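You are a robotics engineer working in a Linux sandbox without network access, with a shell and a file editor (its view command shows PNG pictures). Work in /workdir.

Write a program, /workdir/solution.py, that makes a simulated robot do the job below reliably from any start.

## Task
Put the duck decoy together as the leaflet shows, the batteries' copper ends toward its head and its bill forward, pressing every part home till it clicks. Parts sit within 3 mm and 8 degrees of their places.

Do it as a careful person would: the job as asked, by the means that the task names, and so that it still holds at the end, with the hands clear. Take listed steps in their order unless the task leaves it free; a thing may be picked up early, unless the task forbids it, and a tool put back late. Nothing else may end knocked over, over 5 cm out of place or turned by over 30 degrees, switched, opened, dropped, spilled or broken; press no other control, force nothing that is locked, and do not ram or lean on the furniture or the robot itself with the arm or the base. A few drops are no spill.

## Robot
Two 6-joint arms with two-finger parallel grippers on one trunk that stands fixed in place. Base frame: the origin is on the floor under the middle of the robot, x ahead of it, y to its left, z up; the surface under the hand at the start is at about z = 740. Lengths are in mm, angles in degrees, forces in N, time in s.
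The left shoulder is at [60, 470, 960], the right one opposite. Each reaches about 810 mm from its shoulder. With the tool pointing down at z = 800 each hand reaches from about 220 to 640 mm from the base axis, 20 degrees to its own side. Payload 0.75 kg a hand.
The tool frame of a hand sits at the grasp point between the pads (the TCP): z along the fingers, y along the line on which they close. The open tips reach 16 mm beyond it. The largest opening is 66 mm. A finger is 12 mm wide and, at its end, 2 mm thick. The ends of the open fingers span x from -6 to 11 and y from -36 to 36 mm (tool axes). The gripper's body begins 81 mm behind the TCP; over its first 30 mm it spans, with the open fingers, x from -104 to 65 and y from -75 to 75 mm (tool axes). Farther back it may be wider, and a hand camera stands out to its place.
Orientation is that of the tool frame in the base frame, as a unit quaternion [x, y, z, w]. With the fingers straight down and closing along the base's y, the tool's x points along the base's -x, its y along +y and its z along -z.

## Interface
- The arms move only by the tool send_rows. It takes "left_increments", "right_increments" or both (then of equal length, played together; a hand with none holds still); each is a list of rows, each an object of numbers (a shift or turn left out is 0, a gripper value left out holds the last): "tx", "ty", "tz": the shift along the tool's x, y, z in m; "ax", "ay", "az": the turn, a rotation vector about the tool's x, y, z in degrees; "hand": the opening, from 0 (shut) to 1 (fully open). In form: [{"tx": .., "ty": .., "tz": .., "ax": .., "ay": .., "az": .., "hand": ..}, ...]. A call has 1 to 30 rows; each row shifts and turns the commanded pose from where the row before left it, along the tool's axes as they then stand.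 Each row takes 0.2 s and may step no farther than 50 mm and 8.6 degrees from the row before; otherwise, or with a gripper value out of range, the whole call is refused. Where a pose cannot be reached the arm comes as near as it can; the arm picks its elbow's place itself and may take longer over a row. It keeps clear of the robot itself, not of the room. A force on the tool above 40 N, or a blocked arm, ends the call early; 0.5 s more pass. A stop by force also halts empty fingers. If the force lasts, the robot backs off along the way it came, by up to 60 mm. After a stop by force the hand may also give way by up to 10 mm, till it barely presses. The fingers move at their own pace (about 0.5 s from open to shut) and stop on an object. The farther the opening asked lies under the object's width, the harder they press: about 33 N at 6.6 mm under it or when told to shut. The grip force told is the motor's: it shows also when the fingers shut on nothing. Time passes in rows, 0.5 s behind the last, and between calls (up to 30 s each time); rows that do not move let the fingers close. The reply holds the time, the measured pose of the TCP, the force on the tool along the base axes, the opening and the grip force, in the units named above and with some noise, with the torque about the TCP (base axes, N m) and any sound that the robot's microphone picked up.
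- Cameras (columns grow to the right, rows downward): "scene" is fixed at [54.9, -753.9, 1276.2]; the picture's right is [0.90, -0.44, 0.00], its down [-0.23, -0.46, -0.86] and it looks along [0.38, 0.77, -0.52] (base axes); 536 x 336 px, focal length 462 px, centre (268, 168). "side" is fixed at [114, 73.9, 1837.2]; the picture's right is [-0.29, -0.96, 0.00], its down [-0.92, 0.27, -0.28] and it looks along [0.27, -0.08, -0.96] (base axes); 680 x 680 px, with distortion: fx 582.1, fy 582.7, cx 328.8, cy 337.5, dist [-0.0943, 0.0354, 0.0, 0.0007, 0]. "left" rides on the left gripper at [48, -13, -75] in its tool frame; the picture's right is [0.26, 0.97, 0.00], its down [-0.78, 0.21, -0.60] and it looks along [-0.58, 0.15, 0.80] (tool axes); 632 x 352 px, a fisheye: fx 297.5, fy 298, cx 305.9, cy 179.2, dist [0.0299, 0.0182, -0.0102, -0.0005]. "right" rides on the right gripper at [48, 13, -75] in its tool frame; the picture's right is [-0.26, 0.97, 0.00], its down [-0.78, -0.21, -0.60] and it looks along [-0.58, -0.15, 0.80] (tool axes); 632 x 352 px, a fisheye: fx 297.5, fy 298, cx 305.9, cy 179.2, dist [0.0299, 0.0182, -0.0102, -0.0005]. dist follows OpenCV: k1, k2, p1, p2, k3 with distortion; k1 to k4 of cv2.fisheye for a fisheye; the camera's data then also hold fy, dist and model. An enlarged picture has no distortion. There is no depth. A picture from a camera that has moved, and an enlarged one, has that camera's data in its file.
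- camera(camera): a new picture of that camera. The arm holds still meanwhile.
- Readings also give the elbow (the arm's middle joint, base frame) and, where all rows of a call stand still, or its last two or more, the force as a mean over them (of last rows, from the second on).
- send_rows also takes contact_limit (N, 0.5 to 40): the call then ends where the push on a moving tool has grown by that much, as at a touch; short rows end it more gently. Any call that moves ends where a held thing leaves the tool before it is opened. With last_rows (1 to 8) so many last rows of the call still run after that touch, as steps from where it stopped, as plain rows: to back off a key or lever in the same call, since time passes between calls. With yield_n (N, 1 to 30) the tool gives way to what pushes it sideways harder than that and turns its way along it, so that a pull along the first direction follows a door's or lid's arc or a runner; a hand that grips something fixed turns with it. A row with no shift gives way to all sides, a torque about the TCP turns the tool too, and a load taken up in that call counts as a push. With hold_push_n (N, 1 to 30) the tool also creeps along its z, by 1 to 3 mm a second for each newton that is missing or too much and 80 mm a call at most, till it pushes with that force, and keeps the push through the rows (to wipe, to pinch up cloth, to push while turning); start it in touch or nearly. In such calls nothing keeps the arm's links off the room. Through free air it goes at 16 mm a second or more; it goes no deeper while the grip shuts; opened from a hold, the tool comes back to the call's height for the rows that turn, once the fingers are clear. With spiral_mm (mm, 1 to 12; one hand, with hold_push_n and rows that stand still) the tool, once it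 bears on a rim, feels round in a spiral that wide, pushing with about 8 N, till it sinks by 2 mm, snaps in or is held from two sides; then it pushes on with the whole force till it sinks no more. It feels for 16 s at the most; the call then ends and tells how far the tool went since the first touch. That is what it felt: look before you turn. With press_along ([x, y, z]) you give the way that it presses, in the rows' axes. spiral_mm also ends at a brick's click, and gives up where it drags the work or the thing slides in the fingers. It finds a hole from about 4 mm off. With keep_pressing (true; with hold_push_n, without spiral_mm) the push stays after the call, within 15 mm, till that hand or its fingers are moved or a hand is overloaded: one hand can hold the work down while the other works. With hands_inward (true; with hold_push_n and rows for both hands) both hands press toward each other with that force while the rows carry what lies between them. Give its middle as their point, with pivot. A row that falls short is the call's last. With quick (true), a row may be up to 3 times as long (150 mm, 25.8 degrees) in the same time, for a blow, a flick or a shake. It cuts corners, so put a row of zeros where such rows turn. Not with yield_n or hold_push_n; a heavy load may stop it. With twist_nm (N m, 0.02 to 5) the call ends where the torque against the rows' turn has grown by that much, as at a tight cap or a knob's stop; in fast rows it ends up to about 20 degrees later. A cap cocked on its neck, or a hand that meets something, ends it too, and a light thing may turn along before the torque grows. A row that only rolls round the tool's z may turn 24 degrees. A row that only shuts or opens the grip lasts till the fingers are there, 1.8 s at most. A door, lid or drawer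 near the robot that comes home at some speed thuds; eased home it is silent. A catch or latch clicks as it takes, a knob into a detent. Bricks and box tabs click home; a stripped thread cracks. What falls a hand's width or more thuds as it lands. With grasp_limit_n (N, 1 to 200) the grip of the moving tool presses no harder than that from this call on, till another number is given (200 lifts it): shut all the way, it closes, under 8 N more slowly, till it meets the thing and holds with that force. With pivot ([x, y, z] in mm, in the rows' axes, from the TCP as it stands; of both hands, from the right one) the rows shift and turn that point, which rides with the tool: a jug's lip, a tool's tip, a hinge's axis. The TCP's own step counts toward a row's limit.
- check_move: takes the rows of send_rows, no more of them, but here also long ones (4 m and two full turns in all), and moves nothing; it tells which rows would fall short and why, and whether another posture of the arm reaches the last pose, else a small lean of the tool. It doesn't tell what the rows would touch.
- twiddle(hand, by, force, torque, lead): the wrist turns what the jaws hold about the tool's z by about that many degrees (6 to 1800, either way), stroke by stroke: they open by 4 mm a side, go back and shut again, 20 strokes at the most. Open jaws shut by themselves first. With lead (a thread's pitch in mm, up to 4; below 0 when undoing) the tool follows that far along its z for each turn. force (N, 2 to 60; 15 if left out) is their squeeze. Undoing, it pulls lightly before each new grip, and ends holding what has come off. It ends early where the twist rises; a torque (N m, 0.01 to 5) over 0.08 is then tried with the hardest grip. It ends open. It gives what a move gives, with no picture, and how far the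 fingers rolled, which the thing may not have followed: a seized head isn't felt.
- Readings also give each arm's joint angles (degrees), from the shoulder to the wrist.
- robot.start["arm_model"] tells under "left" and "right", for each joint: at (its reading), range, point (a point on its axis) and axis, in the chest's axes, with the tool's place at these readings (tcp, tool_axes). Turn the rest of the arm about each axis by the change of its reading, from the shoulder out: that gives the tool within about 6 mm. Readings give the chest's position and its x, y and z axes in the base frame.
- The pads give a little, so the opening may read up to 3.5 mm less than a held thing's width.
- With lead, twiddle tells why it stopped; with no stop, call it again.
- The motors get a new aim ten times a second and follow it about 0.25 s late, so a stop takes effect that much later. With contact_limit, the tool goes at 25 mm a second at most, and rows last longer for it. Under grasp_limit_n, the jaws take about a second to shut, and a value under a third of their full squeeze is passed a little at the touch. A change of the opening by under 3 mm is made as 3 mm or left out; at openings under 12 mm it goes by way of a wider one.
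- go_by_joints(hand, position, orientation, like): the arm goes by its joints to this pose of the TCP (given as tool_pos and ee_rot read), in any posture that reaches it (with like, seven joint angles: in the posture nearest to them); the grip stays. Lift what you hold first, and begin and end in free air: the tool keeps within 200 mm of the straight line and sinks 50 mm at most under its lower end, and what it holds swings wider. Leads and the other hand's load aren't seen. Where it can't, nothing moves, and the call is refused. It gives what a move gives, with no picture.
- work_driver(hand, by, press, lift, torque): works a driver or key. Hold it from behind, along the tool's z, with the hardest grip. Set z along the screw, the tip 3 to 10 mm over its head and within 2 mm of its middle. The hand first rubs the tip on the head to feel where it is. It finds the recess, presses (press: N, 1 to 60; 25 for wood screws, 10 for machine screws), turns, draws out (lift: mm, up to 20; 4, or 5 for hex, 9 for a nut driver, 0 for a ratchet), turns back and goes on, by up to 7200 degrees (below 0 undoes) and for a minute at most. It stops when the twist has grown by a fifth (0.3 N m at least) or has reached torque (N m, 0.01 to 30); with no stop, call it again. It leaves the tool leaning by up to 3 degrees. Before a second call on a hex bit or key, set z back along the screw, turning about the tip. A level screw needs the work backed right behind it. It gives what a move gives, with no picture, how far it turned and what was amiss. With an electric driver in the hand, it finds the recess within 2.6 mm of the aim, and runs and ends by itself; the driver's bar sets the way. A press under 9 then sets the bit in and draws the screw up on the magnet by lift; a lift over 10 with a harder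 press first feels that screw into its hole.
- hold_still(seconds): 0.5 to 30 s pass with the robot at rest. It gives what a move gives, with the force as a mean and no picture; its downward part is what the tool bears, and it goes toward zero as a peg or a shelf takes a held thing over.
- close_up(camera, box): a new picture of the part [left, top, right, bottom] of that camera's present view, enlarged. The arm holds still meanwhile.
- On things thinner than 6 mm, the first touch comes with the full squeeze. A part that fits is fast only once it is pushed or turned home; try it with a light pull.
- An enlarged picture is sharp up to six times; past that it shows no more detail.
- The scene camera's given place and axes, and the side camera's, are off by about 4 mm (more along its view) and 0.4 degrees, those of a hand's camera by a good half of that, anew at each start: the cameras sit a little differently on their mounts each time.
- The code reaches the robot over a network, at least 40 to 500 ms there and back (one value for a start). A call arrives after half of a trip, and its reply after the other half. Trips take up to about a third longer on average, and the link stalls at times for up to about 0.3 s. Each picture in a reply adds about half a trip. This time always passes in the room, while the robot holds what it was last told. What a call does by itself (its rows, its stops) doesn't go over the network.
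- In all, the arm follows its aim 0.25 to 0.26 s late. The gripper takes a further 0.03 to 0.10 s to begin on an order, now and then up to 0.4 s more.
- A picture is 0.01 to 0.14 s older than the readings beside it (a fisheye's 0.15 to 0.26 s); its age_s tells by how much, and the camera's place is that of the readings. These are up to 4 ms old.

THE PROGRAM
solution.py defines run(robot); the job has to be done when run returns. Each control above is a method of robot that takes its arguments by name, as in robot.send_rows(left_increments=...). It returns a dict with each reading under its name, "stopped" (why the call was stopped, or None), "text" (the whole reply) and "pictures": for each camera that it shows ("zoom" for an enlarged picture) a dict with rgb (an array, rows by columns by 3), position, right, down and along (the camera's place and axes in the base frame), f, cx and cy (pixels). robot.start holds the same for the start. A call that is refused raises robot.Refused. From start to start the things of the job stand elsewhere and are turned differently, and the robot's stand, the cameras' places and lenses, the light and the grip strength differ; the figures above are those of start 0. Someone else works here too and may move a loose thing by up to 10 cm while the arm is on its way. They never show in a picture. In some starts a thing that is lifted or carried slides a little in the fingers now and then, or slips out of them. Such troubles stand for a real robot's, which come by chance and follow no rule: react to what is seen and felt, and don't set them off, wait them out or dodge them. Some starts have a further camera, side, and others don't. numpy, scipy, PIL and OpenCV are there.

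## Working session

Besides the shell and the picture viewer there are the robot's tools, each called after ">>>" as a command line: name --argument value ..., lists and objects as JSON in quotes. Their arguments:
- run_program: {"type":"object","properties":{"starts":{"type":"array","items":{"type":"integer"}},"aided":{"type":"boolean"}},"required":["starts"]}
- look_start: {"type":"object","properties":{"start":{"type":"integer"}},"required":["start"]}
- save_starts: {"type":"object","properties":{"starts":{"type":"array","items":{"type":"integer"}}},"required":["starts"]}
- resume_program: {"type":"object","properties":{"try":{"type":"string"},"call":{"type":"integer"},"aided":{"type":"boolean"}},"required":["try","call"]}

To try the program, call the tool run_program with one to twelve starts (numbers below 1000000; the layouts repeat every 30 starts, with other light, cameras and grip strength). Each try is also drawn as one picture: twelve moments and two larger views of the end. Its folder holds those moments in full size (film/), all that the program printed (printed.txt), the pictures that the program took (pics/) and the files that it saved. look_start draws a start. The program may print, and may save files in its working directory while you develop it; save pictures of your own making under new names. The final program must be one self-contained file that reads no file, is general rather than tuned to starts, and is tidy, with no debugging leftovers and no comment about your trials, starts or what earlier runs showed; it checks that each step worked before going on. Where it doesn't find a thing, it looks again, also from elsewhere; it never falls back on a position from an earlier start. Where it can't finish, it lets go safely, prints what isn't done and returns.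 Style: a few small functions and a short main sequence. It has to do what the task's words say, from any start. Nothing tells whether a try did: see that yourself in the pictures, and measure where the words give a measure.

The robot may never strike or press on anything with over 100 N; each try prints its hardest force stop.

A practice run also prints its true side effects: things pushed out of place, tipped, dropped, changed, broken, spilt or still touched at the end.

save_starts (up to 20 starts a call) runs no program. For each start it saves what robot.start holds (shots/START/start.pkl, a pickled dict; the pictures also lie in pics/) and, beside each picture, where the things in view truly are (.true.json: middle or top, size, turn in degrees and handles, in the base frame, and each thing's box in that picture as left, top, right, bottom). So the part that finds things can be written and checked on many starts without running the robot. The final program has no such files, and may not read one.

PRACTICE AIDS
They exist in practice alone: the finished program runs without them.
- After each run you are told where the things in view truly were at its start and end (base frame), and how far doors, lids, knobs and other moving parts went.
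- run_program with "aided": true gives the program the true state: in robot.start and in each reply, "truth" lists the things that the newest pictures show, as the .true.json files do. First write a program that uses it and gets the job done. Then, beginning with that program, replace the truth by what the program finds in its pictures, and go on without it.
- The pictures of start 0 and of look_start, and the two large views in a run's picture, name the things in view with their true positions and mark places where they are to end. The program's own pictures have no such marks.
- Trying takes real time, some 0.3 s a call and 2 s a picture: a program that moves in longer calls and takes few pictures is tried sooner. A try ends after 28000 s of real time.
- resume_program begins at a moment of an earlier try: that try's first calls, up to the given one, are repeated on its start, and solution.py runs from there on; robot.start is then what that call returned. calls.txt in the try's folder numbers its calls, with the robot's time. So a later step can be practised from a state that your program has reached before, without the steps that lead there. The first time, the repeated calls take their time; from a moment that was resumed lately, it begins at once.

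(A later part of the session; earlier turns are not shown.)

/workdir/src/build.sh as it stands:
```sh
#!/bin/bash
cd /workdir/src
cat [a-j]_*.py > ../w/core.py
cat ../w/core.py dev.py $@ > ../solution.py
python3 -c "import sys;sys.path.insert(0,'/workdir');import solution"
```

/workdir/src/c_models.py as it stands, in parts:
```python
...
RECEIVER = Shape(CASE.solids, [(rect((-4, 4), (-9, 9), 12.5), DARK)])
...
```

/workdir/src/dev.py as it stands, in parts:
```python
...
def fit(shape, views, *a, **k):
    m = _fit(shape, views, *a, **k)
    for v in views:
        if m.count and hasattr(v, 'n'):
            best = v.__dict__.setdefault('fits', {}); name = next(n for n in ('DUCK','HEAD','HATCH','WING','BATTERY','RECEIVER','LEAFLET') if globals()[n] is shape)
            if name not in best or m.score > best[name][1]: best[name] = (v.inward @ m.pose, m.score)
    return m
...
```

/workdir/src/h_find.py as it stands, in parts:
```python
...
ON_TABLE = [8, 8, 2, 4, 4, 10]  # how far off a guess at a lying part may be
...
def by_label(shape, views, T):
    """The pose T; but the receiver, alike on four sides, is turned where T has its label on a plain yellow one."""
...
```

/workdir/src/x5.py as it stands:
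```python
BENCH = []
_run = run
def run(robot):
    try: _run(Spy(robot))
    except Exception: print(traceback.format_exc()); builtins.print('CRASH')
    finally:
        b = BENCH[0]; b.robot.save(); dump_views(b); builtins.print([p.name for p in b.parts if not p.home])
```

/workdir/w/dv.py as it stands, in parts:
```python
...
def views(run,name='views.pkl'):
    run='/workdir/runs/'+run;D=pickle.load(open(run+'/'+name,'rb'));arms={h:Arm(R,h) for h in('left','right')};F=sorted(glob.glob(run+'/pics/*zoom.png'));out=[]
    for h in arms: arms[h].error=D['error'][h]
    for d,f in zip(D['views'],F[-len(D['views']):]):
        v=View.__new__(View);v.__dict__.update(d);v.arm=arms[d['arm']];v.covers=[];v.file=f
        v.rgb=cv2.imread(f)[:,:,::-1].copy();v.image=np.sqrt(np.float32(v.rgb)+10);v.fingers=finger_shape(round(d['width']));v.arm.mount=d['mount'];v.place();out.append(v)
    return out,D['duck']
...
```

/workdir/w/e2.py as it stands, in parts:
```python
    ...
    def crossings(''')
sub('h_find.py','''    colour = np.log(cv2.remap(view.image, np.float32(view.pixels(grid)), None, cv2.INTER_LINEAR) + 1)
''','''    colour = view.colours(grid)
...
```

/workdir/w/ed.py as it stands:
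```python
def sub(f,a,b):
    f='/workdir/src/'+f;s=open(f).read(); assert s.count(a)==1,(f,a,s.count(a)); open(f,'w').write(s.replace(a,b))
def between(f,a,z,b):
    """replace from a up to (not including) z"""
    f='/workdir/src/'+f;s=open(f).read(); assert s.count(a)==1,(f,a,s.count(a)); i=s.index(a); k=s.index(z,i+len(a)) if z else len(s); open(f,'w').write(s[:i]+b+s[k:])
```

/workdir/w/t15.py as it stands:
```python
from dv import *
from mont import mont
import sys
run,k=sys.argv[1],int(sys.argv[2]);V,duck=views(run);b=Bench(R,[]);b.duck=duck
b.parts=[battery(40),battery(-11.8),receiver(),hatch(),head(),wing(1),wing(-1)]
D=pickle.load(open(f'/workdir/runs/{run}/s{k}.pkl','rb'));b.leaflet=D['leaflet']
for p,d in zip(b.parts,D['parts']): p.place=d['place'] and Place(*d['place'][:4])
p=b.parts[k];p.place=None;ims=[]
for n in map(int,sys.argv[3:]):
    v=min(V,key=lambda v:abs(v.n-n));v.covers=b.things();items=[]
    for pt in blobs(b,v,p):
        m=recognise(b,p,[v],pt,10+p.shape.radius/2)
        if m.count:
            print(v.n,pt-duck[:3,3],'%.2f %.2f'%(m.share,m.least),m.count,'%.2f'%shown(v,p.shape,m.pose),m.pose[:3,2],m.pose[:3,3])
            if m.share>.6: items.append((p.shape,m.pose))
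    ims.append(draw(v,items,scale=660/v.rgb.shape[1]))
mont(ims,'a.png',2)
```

>>> run_program --starts '[16,18,19,23,25,26,27,9]'

```text
start 16: the program ran to its end; ended at 174 s after 76 calls; force stops 0; side effects: none; picture: runs/030_start16/film.png
truly, at the start (base frame, mm): decoy battery middle [465.0, -277.0, 753.0], turned 171.0 degrees; decoy battery middle [521.0, -116.0, 753.0], turned -110.0 degrees; remote receiver middle [584.0, 372.0, 747.0], turned -95.0 degrees; battery hatch middle [546.0, 245.0, 752.0], turned 90.0 degrees; duck head middle [434.0, 232.0, 759.0], turned -131.0 degrees; decoy wing middle [316.0, 340.0, 759.0], turned 0.0 degrees; decoy wing middle [316.0, -150.0, 759.0], turned 180.0 degrees; duck decoy leaflet middle [723.0, 44.0, 873.0], turned -89.0 degrees
truly, at the end (base frame, mm): decoy battery middle [465.0, -277.0, 753.0], turned 171.0 degrees; decoy battery middle [521.0, -116.0, 753.0], turned -110.0 degrees; remote receiver middle [584.0, 372.0, 747.0], turned -95.0 degrees; battery hatch middle [546.0, 245.0, 752.0], turned 90.0 degrees; duck head middle [434.0, 232.0, 759.0], turned -131.0 degrees; decoy wing middle [316.0, 340.0, 759.0], turned 0.0 degrees; decoy wing middle [316.0, -150.0, 759.0], turned 180.0 degrees; chipped propeller middle [688.0, 665.0, 757.0], turned -90.0 degrees; brown fuse middle [323.0, -515.0, 762.0], turned 0.0 degrees; yellow fuse middle [363.0, -515.0, 762.0], turned 0.0 degrees; green fuse middle [403.0, -515.0, 762.0], turned 0.0 degrees; orange fuse middle [443.0, -515.0, 762.0], turned 0.0 degrees; red fuse middle [483.0, -515.0, 762.0], turned 0.0 degrees; white fuse middle [523.0, -515.0, 762.0], turned 0.0 degrees; scrap tray middle [423.0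, 733.0, 755.0], turned -90.0 degrees; fuse block lid middle [550.0, -720.0, 767.0], turned -90.0 degrees
CRASH
['battery', 'battery', 'receiver', 'hatch', 'head', 'wing', 'wing']

start 18: the program ran to its end; ended at 164 s after 74 calls; force stops 0; side effects: none; picture: runs/030_start18/film.png
truly, at the start (base frame, mm): decoy battery middle [364.0, -470.0, 753.0], turned 172.0 degrees; decoy battery middle [422.0, -384.0, 753.0], turned 18.0 degrees; remote receiver middle [515.0, 275.0, 747.0], turned -99.0 degrees; battery hatch middle [452.0, 71.0, 752.0], turned 72.0 degrees; duck head middle [422.0, -267.0, 759.0], turned -61.0 degrees; decoy wing middle [266.0, 140.0, 759.0], turned 0.0 degrees; decoy wing middle [266.0, -350.0, 759.0], turned 180.0 degrees; duck decoy leaflet middle [677.0, -105.0, 873.0], turned -90.0 degrees
truly, at the end (base frame, mm): decoy battery middle [364.0, -470.0, 753.0], turned 172.0 degrees; decoy battery middle [422.0, -384.0, 753.0], turned 18.0 degrees; remote receiver middle [515.0, 275.0, 747.0], turned -99.0 degrees; battery hatch middle [452.0, 71.0, 752.0], turned 72.0 degrees; duck head middle [422.0, -267.0, 759.0], turned -61.0 degrees; decoy wing middle [266.0, 140.0, 759.0], turned 0.0 degrees; decoy wing middle [266.0, -350.0, 759.0], turned 180.0 degrees; brown fuse middle [273.0, -715.0, 762.0], turned 0.0 degrees; yellow fuse middle [313.0, -715.0, 762.0], turned 0.0 degrees; green fuse middle [353.0, -715.0, 762.0], turned 0.0 degrees; orange fuse middle [393.0, -715.0, 762.0], turned 0.0 degrees; red fuse middle [433.0, -715.0, 762.0], turned 0.0 degrees; scrap tray middle [373.0, 533.0, 755.0], turned -90.0 degrees; white fuse middle [473.0, -715.0, 762.0], turned 0.0 degrees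; chipped propeller middle [638.0, 465.0, 757.0], turned -90.0 degrees; blue fuse middle [513.0, -715.0, 762.0], turned 0.0 degrees
CRASH
['battery', 'battery', 'receiver', 'hatch', 'head', 'wing', 'wing']

start 19: the program ran to its end; ended at 178 s after 77 calls; force stops 0; side effects: none; picture: runs/030_start19/film.png
truly, at the start (base frame, mm): decoy battery middle [431.0, -54.0, 753.0], turned 123.0 degrees; decoy battery middle [719.0, -239.0, 753.0], turned 31.0 degrees; remote receiver middle [540.0, 383.0, 747.0], turned 166.0 degrees; battery hatch middle [655.0, 461.0, 752.0], turned -109.0 degrees; duck head middle [518.0, 218.0, 759.0], turned -159.0 degrees; decoy wing middle [316.0, 340.0, 759.0], turned 0.0 degrees; decoy wing middle [316.0, -150.0, 759.0], turned 180.0 degrees
truly, at the end (base frame, mm): decoy battery middle [431.0, -54.0, 753.0], turned 123.0 degrees; decoy battery middle [719.0, -239.0, 753.0], turned 31.0 degrees; remote receiver middle [540.0, 383.0, 747.0], turned 166.0 degrees; battery hatch middle [655.0, 461.0, 752.0], turned -109.0 degrees; duck head middle [518.0, 218.0, 759.0], turned -159.0 degrees; decoy wing middle [316.0, 340.0, 759.0], turned 0.0 degrees; decoy wing middle [316.0, -150.0, 759.0], turned 180.0 degrees; duck decoy leaflet middle [724.0, 120.0, 873.0], turned -89.0 degrees; brown fuse middle [323.0, -515.0, 762.0], turned 0.0 degrees; yellow fuse middle [363.0, -515.0, 762.0], turned 0.0 degrees; green fuse middle [403.0, -515.0, 762.0], turned 0.0 degrees; orange fuse middle [443.0, -515.0, 762.0], turned 0.0 degrees; red fuse middle [483.0, -515.0, 762.0], turned 0.0 degrees; white fuse middle [523.0, -515.0, 762.0], turned 0.0 degrees; fuse block lid middle [550.0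, -720.0, 767.0], turned -90.0 degrees
CRASH
['battery', 'battery', 'receiver', 'hatch', 'head', 'wing', 'wing']

start 23: the program ran to its end; ended at 168 s after 72 calls; force stops 0; side effects: none; picture: runs/030_start23/film.png
truly, at the start (base frame, mm): decoy battery middle [432.0, -103.0, 753.0], turned 114.0 degrees; decoy battery middle [721.0, -198.0, 753.0], turned -153.0 degrees; remote receiver middle [500.0, 302.0, 747.0], turned 27.0 degrees; battery hatch middle [690.0, 477.0, 752.0], turned -103.0 degrees; duck head middle [444.0, -269.0, 759.0], turned -21.0 degrees; decoy wing middle [316.0, 340.0, 759.0], turned 0.0 degrees; decoy wing middle [316.0, -150.0, 759.0], turned 180.0 degrees; duck decoy leaflet middle [699.0, 114.0, 873.0], turned -86.0 degrees
truly, at the end (base frame, mm): decoy battery middle [432.0, -103.0, 753.0], turned 114.0 degrees; decoy battery middle [721.0, -198.0, 753.0], turned -153.0 degrees; remote receiver middle [500.0, 302.0, 747.0], turned 27.0 degrees; battery hatch middle [690.0, 477.0, 752.0], turned -103.0 degrees; duck head middle [444.0, -269.0, 759.0], turned -21.0 degrees; decoy wing middle [316.0, 340.0, 759.0], turned 0.0 degrees; decoy wing middle [316.0, -150.0, 759.0], turned 180.0 degrees; scrap tray middle [423.0, 733.0, 755.0], turned -90.0 degrees; orange fuse middle [443.0, -515.0, 762.0], turned 0.0 degrees; red fuse middle [483.0, -515.0, 762.0], turned 0.0 degrees; yellow fuse middle [363.0, -515.0, 762.0], turned 0.0 degrees; white fuse middle [523.0, -515.0, 762.0], turned 0.0 degrees; brown fuse middle [323.0, -515.0, 762.0], turned 0.0 degrees; blue fuse middle [563.0, -515.0, 762.0], turned 0.0 degrees; duck decoy leaflet middle [699.0, 114.0, 873.0], turned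 -86.0 degrees
CRASH
['battery', 'battery', 'receiver', 'hatch', 'head', 'wing', 'wing']

start 25: the program ran to its end; ended at 161 s after 73 calls; force stops 0; side effects: none; picture: runs/030_start25/film.png
truly, at the start (base frame, mm): decoy battery middle [578.0, -368.0, 753.0], turned 77.0 degrees; decoy battery middle [429.0, -329.0, 753.0], turned 165.0 degrees; remote receiver middle [679.0, 262.0, 747.0], turned 139.0 degrees; battery hatch middle [397.0, 160.0, 752.0], turned -106.0 degrees; duck head middle [389.0, -183.0, 759.0], turned 45.0 degrees; decoy wing middle [266.0, 240.0, 759.0], turned 0.0 degrees; decoy wing middle [266.0, -250.0, 759.0], turned 180.0 degrees; duck decoy leaflet middle [668.0, -58.0, 873.0], turned -91.0 degrees; green fuse middle [353.0, -615.0, 762.0], turned 0.0 degrees; orange fuse middle [393.0, -615.0, 762.0], turned 0.0 degrees; yellow fuse middle [313.0, -615.0, 762.0], turned 0.0 degrees
truly, at the end (base frame, mm): decoy battery middle [578.0, -368.0, 753.0], turned 77.0 degrees; decoy battery middle [429.0, -329.0, 753.0], turned 165.0 degrees; remote receiver middle [679.0, 262.0, 747.0], turned 139.0 degrees; battery hatch middle [397.0, 160.0, 752.0], turned -106.0 degrees; duck head middle [389.0, -183.0, 759.0], turned 45.0 degrees; decoy wing middle [266.0, 240.0, 759.0], turned 0.0 degrees; decoy wing middle [266.0, -250.0, 759.0], turned 180.0 degrees; brown fuse middle [273.0, -615.0, 762.0], turned 0.0 degrees; yellow fuse middle [313.0, -615.0, 762.0], turned 0.0 degrees; green fuse middle [353.0, -615.0, 762.0], turned 0.0 degrees; orange fuse middle [393.0, -615.0, 762.0], turned 0.0 degrees; scrap tray middle [373.0, 633.0, 755.0], turned -90.0 degrees; red fuse middle [433.0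, -615.0, 762.0], turned 0.0 degrees; white fuse middle [473.0, -615.0, 762.0], turned 0.0 degrees; chipped propeller middle [638.0, 565.0, 757.0], turned -90.0 degrees; blue fuse middle [513.0, -615.0, 762.0], turned 0.0 degrees
CRASH
['battery', 'battery', 'receiver', 'hatch', 'head', 'wing', 'wing']

start 26: the program ran to its end; ended at 169 s after 72 calls; force stops 0; side effects: none; picture: runs/030_start26/film.png
truly, at the start (base frame, mm): decoy battery middle [446.0, -203.0, 753.0], turned -1.0 degrees; decoy battery middle [366.0, -177.0, 753.0], turned 126.0 degrees; remote receiver middle [519.0, 359.0, 747.0], turned 126.0 degrees; battery hatch middle [426.0, 342.0, 752.0], turned 78.0 degrees; duck head middle [407.0, -6.0, 759.0], turned -88.0 degrees; decoy wing middle [266.0, 390.0, 759.0], turned 0.0 degrees; decoy wing middle [266.0, -100.0, 759.0], turned 180.0 degrees; duck decoy leaflet middle [665.0, 128.0, 873.0], turned -90.0 degrees
truly, at the end (base frame, mm): decoy battery middle [446.0, -203.0, 753.0], turned -1.0 degrees; decoy battery middle [366.0, -177.0, 753.0], turned 126.0 degrees; remote receiver middle [519.0, 359.0, 747.0], turned 126.0 degrees; battery hatch middle [426.0, 342.0, 752.0], turned 78.0 degrees; duck head middle [407.0, -6.0, 759.0], turned -88.0 degrees; decoy wing middle [266.0, 390.0, 759.0], turned 0.0 degrees; decoy wing middle [266.0, -100.0, 759.0], turned 180.0 degrees; brown fuse middle [273.0, -465.0, 762.0], turned 0.0 degrees; yellow fuse middle [313.0, -465.0, 762.0], turned 0.0 degrees; green fuse middle [353.0, -465.0, 762.0], turned 0.0 degrees; orange fuse middle [393.0, -465.0, 762.0], turned 0.0 degrees; red fuse middle [433.0, -465.0, 762.0], turned 0.0 degrees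; fuse block lid middle [500.0, -670.0, 767.0], turned -90.0 degrees; white fuse middle [473.0, -465.0, 762.0], turned 0.0 degrees; scrap tray middle [373.0, 783.0, 755.0], turned -90.0 degrees; blue fuse middle [513.0, -465.0, 762.0], turned 0.0 degrees
CRASH
['battery', 'battery', 'receiver', 'hatch', 'head', 'wing', 'wing']

start 27: the program ran to its end; ended at 216 s after 90 calls; force stops 0; side effects: none; picture: runs/030_start27/film.png
truly, at the start (base frame, mm): decoy battery middle [380.0, -97.0, 753.0], turned 99.0 degrees; decoy battery middle [357.0, -323.0, 753.0], turned -51.0 degrees; remote receiver middle [507.0, 291.0, 747.0], turned 2.0 degrees; battery hatch middle [441.0, 181.0, 752.0], turned 145.0 degrees; duck head middle [410.0, -200.0, 759.0], turned 21.0 degrees; decoy wing middle [266.0, 290.0, 759.0], turned 0.0 degrees; decoy wing middle [266.0, -200.0, 759.0], turned 180.0 degrees; duck decoy leaflet middle [669.0, 24.0, 873.0], turned -90.0 degrees
truly, at the end (base frame, mm): decoy battery middle [380.0, -97.0, 753.0], turned 99.0 degrees; decoy battery middle [357.0, -323.0, 753.0], turned -51.0 degrees; remote receiver middle [507.0, 291.0, 747.0], turned 2.0 degrees; battery hatch middle [441.0, 181.0, 752.0], turned 145.0 degrees; duck head middle [410.0, -200.0, 759.0], turned 21.0 degrees; decoy wing middle [266.0, 290.0, 759.0], turned 0.0 degrees; decoy wing middle [266.0, -200.0, 759.0], turned 180.0 degrees; scrap tray middle [373.0, 683.0, 755.0], turned -90.0 degrees; duck decoy leaflet middle [669.0, 24.0, 873.0], turned -90.0 degrees; orange fuse middle [393.0, -565.0, 762.0], turned 0.0 degrees; green fuse middle [353.0, -565.0, 762.0], turned 0.0 degrees; red fuse middle [433.0, -565.0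, 762.0], turned 0.0 degrees; yellow fuse middle [313.0, -565.0, 762.0], turned 0.0 degrees; white fuse middle [473.0, -565.0, 762.0], turned 0.0 degrees; brown fuse middle [273.0, -565.0, 762.0], turned 0.0 degrees; blue fuse middle [513.0, -565.0, 762.0], turned 0.0 degrees
CRASH
['battery', 'battery', 'receiver', 'hatch', 'head', 'wing', 'wing']

start 9: the program ran to its end; ended at 167 s after 70 calls; force stops 0; side effects: none; picture: runs/030_start9/film.png
truly, at the start (base frame, mm): decoy battery middle [466.0, -182.0, 753.0], turned -156.0 degrees; decoy battery middle [676.0, -298.0, 753.0], turned -57.0 degrees; remote receiver middle [647.0, 351.0, 747.0], turned 177.0 degrees; battery hatch middle [510.0, 268.0, 752.0], turned 4.0 degrees; duck head middle [456.0, -46.0, 759.0], turned -36.0 degrees; decoy wing middle [316.0, 340.0, 759.0], turned 0.0 degrees; decoy wing middle [316.0, -150.0, 759.0], turned -180.0 degrees
truly, at the end (base frame, mm): decoy battery middle [466.0, -182.0, 753.0], turned -156.0 degrees; decoy battery middle [676.0, -298.0, 753.0], turned -57.0 degrees; remote receiver middle [647.0, 351.0, 747.0], turned 177.0 degrees; battery hatch middle [510.0, 268.0, 752.0], turned 4.0 degrees; duck head middle [456.0, -46.0, 759.0], turned -36.0 degrees; decoy wing middle [316.0, 340.0, 759.0], turned 0.0 degrees; decoy wing middle [316.0, -150.0, 759.0], turned -180.0 degrees; brown fuse middle [323.0, -515.0, 762.0], turned 0.0 degrees; yellow fuse middle [363.0, -515.0, 762.0], turned 0.0 degrees; green fuse middle [403.0, -515.0, 762.0], turned 0.0 degrees; orange fuse middle [443.0, -515.0, 762.0], turned 0.0 degrees; scrap tray middle [423.0, 733.0, 755.0], turned -90.0 degrees; red fuse middle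 [483.0, -515.0, 762.0], turned 0.0 degrees; chipped propeller middle [688.0, 665.0, 757.0], turned -90.0 degrees; white fuse middle [523.0, -515.0, 762.0], turned 0.0 degrees; fuse block lid middle [550.0, -720.0, 767.0], turned -90.0 degrees
CRASH
['battery', 'battery', 'receiver', 'hatch', 'head', 'wing', 'wing']
```

```bash
cd /workdir; tail -12 runs/030_start9/dev.txt | cut -c1-200
```

```text
  File "solution.py", line 1044, in inspect
    match = recognise(bench, part, views, point, 10 + radius / 2)
  File "solution.py", line 1038, in recognise
    return fit(part.shape, views[:1], by_label(part.shape, views, match.pose), ON_TABLE) if part.shape is RECEIVER and match.count else match
                                      ~~~~~~~~^^^^^^^^^^^^^^^^^^^^^^^^^^^^^^^
  File "solution.py", line 1022, in by_label
    case = best_fit(CASE, views[:1], [T] + search(CASE, views[0], [T], 8), [3] * 6, (12, 8, 4, 3))
  File "solution.py", line 265, in best_fit
    return max((fit(shape, views, T, *how) for T in guesses), key=lambda m: m.score, default=Match(None))
RuntimeError: generator raised StopIteration

 70 calls 70 real 173 s robot 166.8
```

```bash
cd /workdir; grep -A22 "Traceback" runs/030_start9/dev.txt | head -24 | cut -c1-170
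```

```text
 70 Traceback (most recent call last):
  File "solution.py", line 265, in <genexpr>
    return max((fit(shape, views, T, *how) for T in guesses), key=lambda m: m.score, default=Match(None))
                ~~~^^^^^^^^^^^^^^^^^^^^^^^
  File "solution.py", line 1473, in fit
    best = v.__dict__.setdefault('fits', {}); name = next(n for n in ('DUCK','HEAD','HATCH','WING','BATTERY','RECEIVER','LEAFLET') if globals()[n] is shape)
                                                     ~~~~^^^^^^^^^^^^^^^^^^^^^^^^^^^^^^^^^^^^^^^^^^^^^^^^^^^^^^^^^^^^^^^^^^^^^^^^^^^^^^^^^^^^^^^^^^^^^^^^^^^
StopIteration

The above exception was the direct cause of the following exception:

Traceback (most recent call last):
  File "solution.py", line 1500, in run
    try: _run(Spy(robot))
         ~~~~^^^^^^^^^^^^
  File "solution.py", line 1428, in run
    get_bearings(bench)
    ~~~~~~~~~~~~^^^^^^^
  File "solution.py", line 1406, in get_bearings
    attempt(bench, survey, bench, bench.parts, tries=3)
    ~~~~~~~^^^^^^^^^^^^^^^^^^^^^^^^^^^^^^^^^^^^^^^^^^^^
  File "solution.py", line 1390, in attempt
    step(*args)
    ~~~~^^^^^^^
```

```bash
cd /workdir/w; export OMP_NUM_THREADS=1 OPENBLAS_NUM_THREADS=1; cat > e3.py <<'E'
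from ed import *
sub('dev.py',"'RECEIVER','LEAFLET')","'RECEIVER','LEAFLET','CASE')")
sub('h_find.py','''    return fit(part.shape, views[:1], by_label(part.shape, views, match.pose), ON_TABLE) if part.shape is RECEIVER and match.count else match
''','''    if part.shape is RECEIVER and match.count:
        return fit(RECEIVER, views[:1], by_label(RECEIVER, views, match.pose), ON_TABLE)
    return match
''')
E
python3 e3.py; cd ../src; ./build.sh x5.py; cd ../w; python3 t15.py 029_start9 2 83 86 95
```

```text
   label turned [ 0.5  0.  -0.1  0. ] 1.00
83 [ 207.84  269.26 -112.  ] 1.00 0.93 27 1.00 [ 1.   -0.06 -0.04] [643.41 359.85 747.68]
83 [  62.97   66.99 -112.  ] 0.42 0.33 38 0.69 [0.98 0.21 0.06] [472.65 177.42 753.28]
86 [ 207.9   265.26 -112.  ] 0.96 0.90 113 1.00 [ 1.   -0.04 -0.03] [642.66 360.12 748.65]
95 [ 215.78  273.39 -112.  ] 0.84 0.76 148 1.00 [-1.    0.03 -0.02] [642.93 362.6  752.18]
95 [ 224.15  249.51 -112.  ] 0.84 0.76 148 1.00 [-1.    0.03 -0.02] [642.93 362.6  752.18]
95 [ 264.39  234.14 -112.  ] 0.24 -0.00 111 0.88 [ 1.    0.01 -0.  ] [688.62 344.55 753.11]
```

>>> run_program --starts '[16,18,19,23,25,26,27,9]'

```text
start 16: the program ran to its end; ended at 1245 s after 561 calls; force stops 0; side effects: none; picture: runs/031_start16/film.png
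truly, at the start (base frame, mm): decoy battery middle [465.0, -277.0, 753.0], turned 171.0 degrees; decoy battery middle [521.0, -116.0, 753.0], turned -110.0 degrees; remote receiver middle [584.0, 372.0, 747.0], turned -95.0 degrees; battery hatch middle [546.0, 245.0, 752.0], turned 90.0 degrees; duck head middle [434.0, 232.0, 759.0], turned -131.0 degrees; decoy wing middle [316.0, 340.0, 759.0], turned 0.0 degrees; decoy wing middle [316.0, -150.0, 759.0], turned 180.0 degrees; duck decoy leaflet middle [723.0, 44.0, 873.0], turned -89.0 degrees
truly, at the end (base frame, mm): decoy battery middle [411.0, 95.0, 849.0], turned -1.0 degrees; decoy battery middle [463.0, 95.0, 849.0], turned 0.0 degrees; remote receiver middle [366.0, 95.0, 844.0], turned 0.0 degrees; battery hatch middle [423.0, 95.0, 873.0], turned 0.0 degrees; duck head middle [554.0, 96.0, 892.0], turned 0.0 degrees; decoy wing middle [460.0, 277.0, 824.0], turned 0.0 degrees; decoy wing middle [460.0, -87.0, 824.0], turned 0.0 degrees; brown fuse middle [323.0, -515.0, 762.0], turned 0.0 degrees; yellow fuse middle [363.0, -515.0, 762.0], turned 0.0 degrees; green fuse middle [403.0, -515.0, 762.0], turned 0.0 degrees; orange fuse middle [443.0, -515.0, 762.0], turned 0.0 degrees; scrap tray middle [423.0, 733.0, 755.0], turned -90.0 degrees; red fuse middle [483.0, -515.0, 762.0], turned 0.0 degrees; white fuse middle [523.0, -515.0, 762.0], turned 0.0 degrees; fuse block lid middle [550.0, -720.0, 767.0], turned -90.0 degrees; blue fuse middle [563.0, -515.0, 762.0], turned 0.0 degrees
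[]

start 18: the program ran to its end; ended at 1034 s after 474 calls; force stops 0; side effects: none; picture: runs/031_start18/film.png
truly, at the start (base frame, mm): decoy battery middle [364.0, -470.0, 753.0], turned 172.0 degrees; decoy battery middle [422.0, -384.0, 753.0], turned 18.0 degrees; remote receiver middle [515.0, 275.0, 747.0], turned -99.0 degrees; battery hatch middle [452.0, 71.0, 752.0], turned 72.0 degrees; duck head middle [422.0, -267.0, 759.0], turned -61.0 degrees; decoy wing middle [266.0, 140.0, 759.0], turned 0.0 degrees; decoy wing middle [266.0, -350.0, 759.0], turned 180.0 degrees; duck decoy leaflet middle [677.0, -105.0, 873.0], turned -90.0 degrees
truly, at the end (base frame, mm): decoy battery middle [413.0, -105.0, 849.0], turned 0.0 degrees; decoy battery middle [361.0, -105.0, 849.0], turned 0.0 degrees; remote receiver middle [316.0, -105.0, 844.0], turned 180.0 degrees; battery hatch middle [373.0, -105.0, 873.0], turned 0.0 degrees; duck head middle [503.0, -104.0, 893.0], turned 1.0 degrees; decoy wing middle [410.0, 77.0, 824.0], turned 0.0 degrees; decoy wing middle [410.0, -287.0, 824.0], turned 0.0 degrees; brown fuse middle [273.0, -715.0, 762.0], turned 0.0 degrees; yellow fuse middle [313.0, -715.0, 762.0], turned 0.0 degrees; green fuse middle [353.0, -715.0, 762.0], turned 0.0 degrees; orange fuse middle [393.0, -715.0, 762.0], turned 0.0 degrees; scrap tray middle [373.0, 533.0, 755.0], turned -90.0 degrees; red fuse middle [433.0, -715.0, 762.0], turned 0.0 degrees; white fuse middle [473.0, -715.0, 762.0], turned 0.0 degrees; blue fuse middle [513.0, -715.0, 762.0], turned 0.0 degrees
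[]

start 19: the program ran to its end; ended at 936 s after 421 calls; force stops 0; side effects: none; picture: runs/031_start19/film.png
truly, at the start (base frame, mm): decoy battery middle [431.0, -54.0, 753.0], turned 123.0 degrees; decoy battery middle [719.0, -239.0, 753.0], turned 31.0 degrees; remote receiver middle [540.0, 383.0, 747.0], turned 166.0 degrees; battery hatch middle [655.0, 461.0, 752.0], turned -109.0 degrees; duck head middle [518.0, 218.0, 759.0], turned -159.0 degrees; decoy wing middle [316.0, 340.0, 759.0], turned 0.0 degrees; decoy wing middle [316.0, -150.0, 759.0], turned 180.0 degrees
truly, at the end (base frame, mm): decoy battery middle [463.0, 95.0, 849.0], turned 1.0 degrees; decoy battery middle [411.0, 95.0, 849.0], turned 0.0 degrees; remote receiver middle [366.0, 95.0, 844.0], turned 0.0 degrees; battery hatch middle [423.0, 95.0, 873.0], turned 180.0 degrees; duck head middle [554.0, 94.0, 892.0], turned 0.0 degrees; decoy wing middle [460.0, 277.0, 824.0], turned 0.0 degrees; decoy wing middle [460.0, -87.0, 824.0], turned 0.0 degrees; brown fuse middle [323.0, -515.0, 762.0], turned 0.0 degrees; yellow fuse middle [363.0, -515.0, 762.0], turned 0.0 degrees; green fuse middle [403.0, -515.0, 762.0], turned 0.0 degrees; orange fuse middle [443.0, -515.0, 762.0], turned 0.0 degrees; scrap tray middle [423.0, 733.0, 755.0], turned -90.0 degrees; red fuse middle [483.0, -515.0, 762.0], turned 0.0 degrees; white fuse middle [523.0, -515.0, 762.0], turned 0.0 degrees; fuse block lid middle [550.0, -720.0, 767.0], turned -90.0 degrees
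[]

start 23: the program ran to its end; ended at 1038 s after 473 calls; force stops 1, the hardest at 43 N; side effects: none; picture: runs/031_start23/film.png
truly, at the start (base frame, mm): decoy battery middle [432.0, -103.0, 753.0], turned 114.0 degrees; decoy battery middle [721.0, -198.0, 753.0], turned -153.0 degrees; remote receiver middle [500.0, 302.0, 747.0], turned 27.0 degrees; battery hatch middle [690.0, 477.0, 752.0], turned -103.0 degrees; duck head middle [444.0, -269.0, 759.0], turned -21.0 degrees; decoy wing middle [316.0, 340.0, 759.0], turned 0.0 degrees; decoy wing middle [316.0, -150.0, 759.0], turned 180.0 degrees; duck decoy leaflet middle [699.0, 114.0, 873.0], turned -86.0 degrees
truly, at the end (base frame, mm): decoy battery middle [463.0, 95.0, 849.0], turned 0.0 degrees; decoy battery middle [411.0, 95.0, 849.0], turned 0.0 degrees; remote receiver middle [366.0, 95.0, 844.0], turned 0.0 degrees; battery hatch middle [423.0, 95.0, 873.0], turned 180.0 degrees; duck head middle [554.0, 96.0, 892.0], turned 0.0 degrees; decoy wing middle [460.0, 277.0, 824.0], turned 0.0 degrees; decoy wing middle [460.0, -87.0, 824.0], turned 0.0 degrees; brown fuse middle [323.0, -515.0, 762.0], turned 0.0 degrees; yellow fuse middle [363.0, -515.0, 762.0], turned 0.0 degrees; green fuse middle [403.0, -515.0, 762.0], turned 0.0 degrees; orange fuse middle [443.0, -515.0, 762.0], turned 0.0 degrees; scrap tray middle [423.0, 733.0, 755.0], turned -90.0 degrees; red fuse middle [483.0, -515.0, 762.0], turned 0.0 degrees; white fuse middle [523.0, -515.0, 762.0], turned 0.0 degrees; fuse block lid middle [550.0, -720.0, 767.0], turned -90.0 degrees
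[]

start 25: the program ran to its end; ended at 1015 s after 426 calls; force stops 0; side effects: none; picture: runs/031_start25/film.png
truly, at the start (base frame, mm): decoy battery middle [578.0, -368.0, 753.0], turned 77.0 degrees; decoy battery middle [429.0, -329.0, 753.0], turned 165.0 degrees; remote receiver middle [679.0, 262.0, 747.0], turned 139.0 degrees; battery hatch middle [397.0, 160.0, 752.0], turned -106.0 degrees; duck head middle [389.0, -183.0, 759.0], turned 45.0 degrees; decoy wing middle [266.0, 240.0, 759.0], turned 0.0 degrees; decoy wing middle [266.0, -250.0, 759.0], turned 180.0 degrees; duck decoy leaflet middle [668.0, -58.0, 873.0], turned -91.0 degrees; green fuse middle [353.0, -615.0, 762.0], turned 0.0 degrees; orange fuse middle [393.0, -615.0, 762.0], turned 0.0 degrees; yellow fuse middle [313.0, -615.0, 762.0], turned 0.0 degrees
truly, at the end (base frame, mm): decoy battery middle [413.0, -5.0, 849.0], turned -1.0 degrees; decoy battery middle [361.0, -5.0, 849.0], turned -1.0 degrees; remote receiver middle [316.0, -5.0, 844.0], turned 0.0 degrees; battery hatch middle [374.0, -60.0, 860.0], turned -177.0 degrees; duck head middle [389.0, -183.0, 759.0], turned 45.0 degrees; decoy wing middle [266.0, 240.0, 759.0], turned 0.0 degrees; decoy wing middle [266.0, -250.0, 759.0], turned 180.0 degrees; brown fuse middle [273.0, -615.0, 762.0], turned 0.0 degrees; yellow fuse middle [313.0, -615.0, 762.0], turned 0.0 degrees; green fuse middle [353.0, -615.0, 762.0], turned 0.0 degrees; orange fuse middle [393.0, -615.0, 762.0], turned 0.0 degrees; red fuse middle [433.0, -615.0, 762.0], turned 0.0 degrees; scrap tray middle [373.0, 633.0, 755.0], turned -90.0 degrees; white fuse middle [473.0, -615.0, 762.0], turned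 0.0 degrees; blue fuse middle [513.0, -615.0, 762.0], turned 0.0 degrees; fuse block lid middle [500.0, -820.0, 767.0], turned -90.0 degrees
['hatch', 'head', 'wing', 'wing']

start 26: the program ran to its end; ended at 1198 s after 534 calls; force stops 4, the hardest at 58 N; side effects: none; picture: runs/031_start26/film.png
truly, at the start (base frame, mm): decoy battery middle [446.0, -203.0, 753.0], turned -1.0 degrees; decoy battery middle [366.0, -177.0, 753.0], turned 126.0 degrees; remote receiver middle [519.0, 359.0, 747.0], turned 126.0 degrees; battery hatch middle [426.0, 342.0, 752.0], turned 78.0 degrees; duck head middle [407.0, -6.0, 759.0], turned -88.0 degrees; decoy wing middle [266.0, 390.0, 759.0], turned 0.0 degrees; decoy wing middle [266.0, -100.0, 759.0], turned 180.0 degrees; duck decoy leaflet middle [665.0, 128.0, 873.0], turned -90.0 degrees
truly, at the end (base frame, mm): decoy battery middle [361.0, 145.0, 849.0], turned 0.0 degrees; decoy battery middle [413.0, 145.0, 849.0], turned 1.0 degrees; remote receiver middle [316.0, 145.0, 844.0], turned 0.0 degrees; battery hatch middle [373.0, 145.0, 873.0], turned 180.0 degrees; duck head middle [505.0, 147.0, 892.0], turned 1.0 degrees; decoy wing middle [410.0, 327.0, 824.0], turned 0.0 degrees; decoy wing middle [410.0, -37.0, 824.0], turned 0.0 degrees; brown fuse middle [273.0, -465.0, 762.0], turned 0.0 degrees; yellow fuse middle [313.0, -465.0, 762.0], turned 0.0 degrees; green fuse middle [353.0, -465.0, 762.0], turned 0.0 degrees; orange fuse middle [393.0, -465.0, 762.0], turned 0.0 degrees; red fuse middle [433.0, -465.0, 762.0], turned 0.0 degrees; scrap tray middle [373.0, 783.0, 755.0], turned -90.0 degrees; fuse block lid middle [500.0, -670.0, 767.0], turned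 -90.0 degrees; white fuse middle [473.0, -465.0, 762.0], turned 0.0 degrees; blue fuse middle [513.0, -465.0, 762.0], turned 0.0 degrees
[]

start 27: the program ran to its end; ended at 1052 s after 449 calls; force stops 0; side effects: none; picture: runs/031_start27/film.png
truly, at the start (base frame, mm): decoy battery middle [380.0, -97.0, 753.0], turned 99.0 degrees; decoy battery middle [357.0, -323.0, 753.0], turned -51.0 degrees; remote receiver middle [507.0, 291.0, 747.0], turned 2.0 degrees; battery hatch middle [441.0, 181.0, 752.0], turned 145.0 degrees; duck head middle [410.0, -200.0, 759.0], turned 21.0 degrees; decoy wing middle [266.0, 290.0, 759.0], turned 0.0 degrees; decoy wing middle [266.0, -200.0, 759.0], turned 180.0 degrees; duck decoy leaflet middle [669.0, 24.0, 873.0], turned -90.0 degrees
truly, at the end (base frame, mm): decoy battery middle [361.0, 45.0, 849.0], turned 0.0 degrees; decoy battery middle [413.0, 45.0, 849.0], turned 0.0 degrees; remote receiver middle [316.0, 45.0, 844.0], turned 0.0 degrees; battery hatch middle [373.0, 45.0, 873.0], turned 180.0 degrees; duck head middle [505.0, 45.0, 891.0], turned 1.0 degrees; decoy wing middle [410.0, 227.0, 824.0], turned 0.0 degrees; decoy wing middle [410.0, -137.0, 824.0], turned 0.0 degrees; brown fuse middle [273.0, -565.0, 762.0], turned 0.0 degrees; yellow fuse middle [313.0, -565.0, 762.0], turned 0.0 degrees; green fuse middle [353.0, -565.0, 762.0], turned 0.0 degrees; orange fuse middle [393.0, -565.0, 762.0], turned 0.0 degrees; red fuse middle [433.0, -565.0, 762.0], turned 0.0 degrees; scrap tray middle [373.0, 683.0, 755.0], turned -90.0 degrees; white fuse middle [473.0, -565.0, 762.0], turned 0.0 degrees; blue fuse middle [513.0, -565.0, 762.0], turned 0.0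 degrees; fuse block lid middle [500.0, -770.0, 767.0], turned -90.0 degrees
[]

start 9: the program ran to its end; ended at 1120 s after 479 calls; force stops 7, the hardest at 66 N; side effects: none; picture: runs/031_start9/film.png
truly, at the start (base frame, mm): decoy battery middle [466.0, -182.0, 753.0], turned -156.0 degrees; decoy battery middle [676.0, -298.0, 753.0], turned -57.0 degrees; remote receiver middle [647.0, 351.0, 747.0], turned 177.0 degrees; battery hatch middle [510.0, 268.0, 752.0], turned 4.0 degrees; duck head middle [456.0, -46.0, 759.0], turned -36.0 degrees; decoy wing middle [316.0, 340.0, 759.0], turned 0.0 degrees; decoy wing middle [316.0, -150.0, 759.0], turned -180.0 degrees
truly, at the end (base frame, mm): decoy battery middle [463.0, 95.0, 849.0], turned 0.0 degrees; decoy battery middle [411.0, 95.0, 849.0], turned 0.0 degrees; remote receiver middle [366.0, 95.0, 844.0], turned -1.0 degrees; battery hatch middle [423.0, 95.0, 873.0], turned 0.0 degrees; duck head middle [554.0, 98.0, 892.0], turned 4.0 degrees; decoy wing middle [460.0, 277.0, 824.0], turned 0.0 degrees; decoy wing middle [460.0, -87.0, 824.0], turned 0.0 degrees; brown fuse middle [323.0, -515.0, 762.0], turned 0.0 degrees; yellow fuse middle [363.0, -515.0, 762.0], turned 0.0 degrees; green fuse middle [403.0, -515.0, 762.0], turned 0.0 degrees; orange fuse middle [443.0, -515.0, 762.0], turned 0.0 degrees; scrap tray middle [423.0, 733.0, 755.0], turned -90.0 degrees; red fuse middle [483.0, -515.0, 762.0], turned 0.0 degrees; white fuse middle [523.0, -515.0, 762.0], turned 0.0 degrees; fuse block lid middle [550.0, -720.0, 767.0], turned -90.0 degrees
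[]
```

```bash
cd /workdir; python3 w/sm.py 031
```

```text
031_start9  | s0:93 TR50 HL26 I snap>  | s1:138 TR50 HL26 I snap>14  | s2:187 TL26 HR25 HL26 I snap>8  | s3:248 TL47 I f poke snap>20 [288 right arm : force on tool passed its l]  | s4:289 TL35 [291 right arm : force on tool passed its l] TL35 [293 right arm : force on tool passed its l] TL35 [295 right arm : force on tool passed its l] TL35 [297 right arm : force on tool passed its l] TL35 [299 right arm : force on tool passed its l] TL35 [301 right arm : force on tool passed its l] TR15 HL35 [317 head is not as it was seen before] HL35 I poke snap>20  | s5:364 TL15 I f snap>14  | s6:393 TR15 HL4 HR15 I [456 wing caught on its way in] I snap>14  | calls 479 real 1040 s robot 1119.7
031_start16  | s0:101 TR26 HL26 I snap>  | s1:147 TR50 HL26 I snap>8  | s2:200 TL26 HR25 HL26 I f poke snap>14  | s3:278 TL47 I f poke [323 hatch has not clicked] TL12 I f f poke snap>20  | s4:368 TL35 I f poke snap>20  | s5:414 TL15 I f snap>14  | s6:447 TR15 HL4 HL4 HR15 [499 wing is not as it was seen before] HR15 [508 wing is not as it was seen before] HR15 [517 wing is not as it was seen before] HR15 I f snap>32  | calls 561 real 1147 s robot 1244.6
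031_start18  | s0:87 TR26 I snap>  | s1:115 TR26 I snap>  | s2:143 TL25 w0.0/25@152 [154 fingers missed receiver] TL25 [158 receiver is no longer where it was] V161 TL25 HR26 I f poke snap>14  | s3:226 TL47 I f poke [266 hatch is not as it was seen before] TR47 I f poke snap>14  | s4:308 TR15 HL35 I f poke snap>20  | s5:367 TL15 I snap>8  | s6:400 TR15 HL4 HR15 I f snap>26  | calls 474 real 983 s robot 1034.2
031_start19  | s0:91 TR50 HL26 I snap>  | s1:138 TR26 HL26 I snap>8  | s2:191 TL26 HR25 HL26 I snap>14  | s3:250 TL47 I f snap>8  | s4:280 TL35 I f poke snap>14  | s5:322 TL15 I f snap>20  | s6:352 TR15 HL4 HR15 I snap>8  | calls 421 real 889 s robot 936.0
031_start23  | s0:87 TR50 [94 battery is no longer where it was] V97 TR50 HL26 I snap>8  | s1:146 TR26 HL26 I snap>14  | s2:193 TL26 HR25 HL26 I snap>14 [256 left arm : force on tool passed its li]  | s3:257 TL47 [260 left arm : arm was blocked (hand on so] TL47 [263 left arm : arm was blocked (hand on so] TL47 [266 left arm : arm was blocked (hand on so] TL47 [269 left arm : arm was blocked (hand on so] TL47 I poke snap>14  | s4:311 TR35 HL41 I poke snap>20  | s5:369 TL15 I snap>14  | s6:399 TR15 HL4 HR15 I snap>20  | calls 473 real 965 s robot 1037.8
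031_start25  | s0:107 TR26 I snap>8  | s1:138 TR26 I snap>8  | s2:167 TL25 [173 receiver is not as it was seen before] TL26 HR25 HL26 I snap>14  | s3:240 TL47 I f [267 hatch caught on its way in] I f [287 hatch caught on its way in] I f poke [321 hatch has not clicked] TR47 [325 hatch is no longer where it was] V328 [424 no hand can take hatch from where it l]  | calls 426 real 968 s robot 1014.7
031_start26  | s0:88 TR50 HL26 I poke [150 battery has not clicked] TL26 I poke [196 battery has not clicked] TL26 I snap>8  | s1:225 TR50 HL26 I snap>14  | s2:275 TL26 HR25 HL26 I snap>14  | s3:336 TL47 I poke snap>20 [376 right arm : force on tool passed its l]  | s4:377 TR35 [378 right arm : force on tool passed its l] TR35 HL41 I poke snap>20  | s5:435 TL15 I snap>20  | s6:468 TL15 HR4 HL15 I f snap>14  | calls 534 real 1098 s robot 1198.4
031_start27  | s0:114 TR50 HL26 I snap>  | s1:164 TR26 I snap>8  | s2:197 TL25 HR26 I snap>14  | s3:246 TL47 I f poke snap>14  | s4:290 TR35 HL41 I f poke snap>14  | s5:347 TL15 I snap>14  | s6:378 TR15 HL4 HR15 I snap>8  | calls 449 real 974 s robot 1051.6
```

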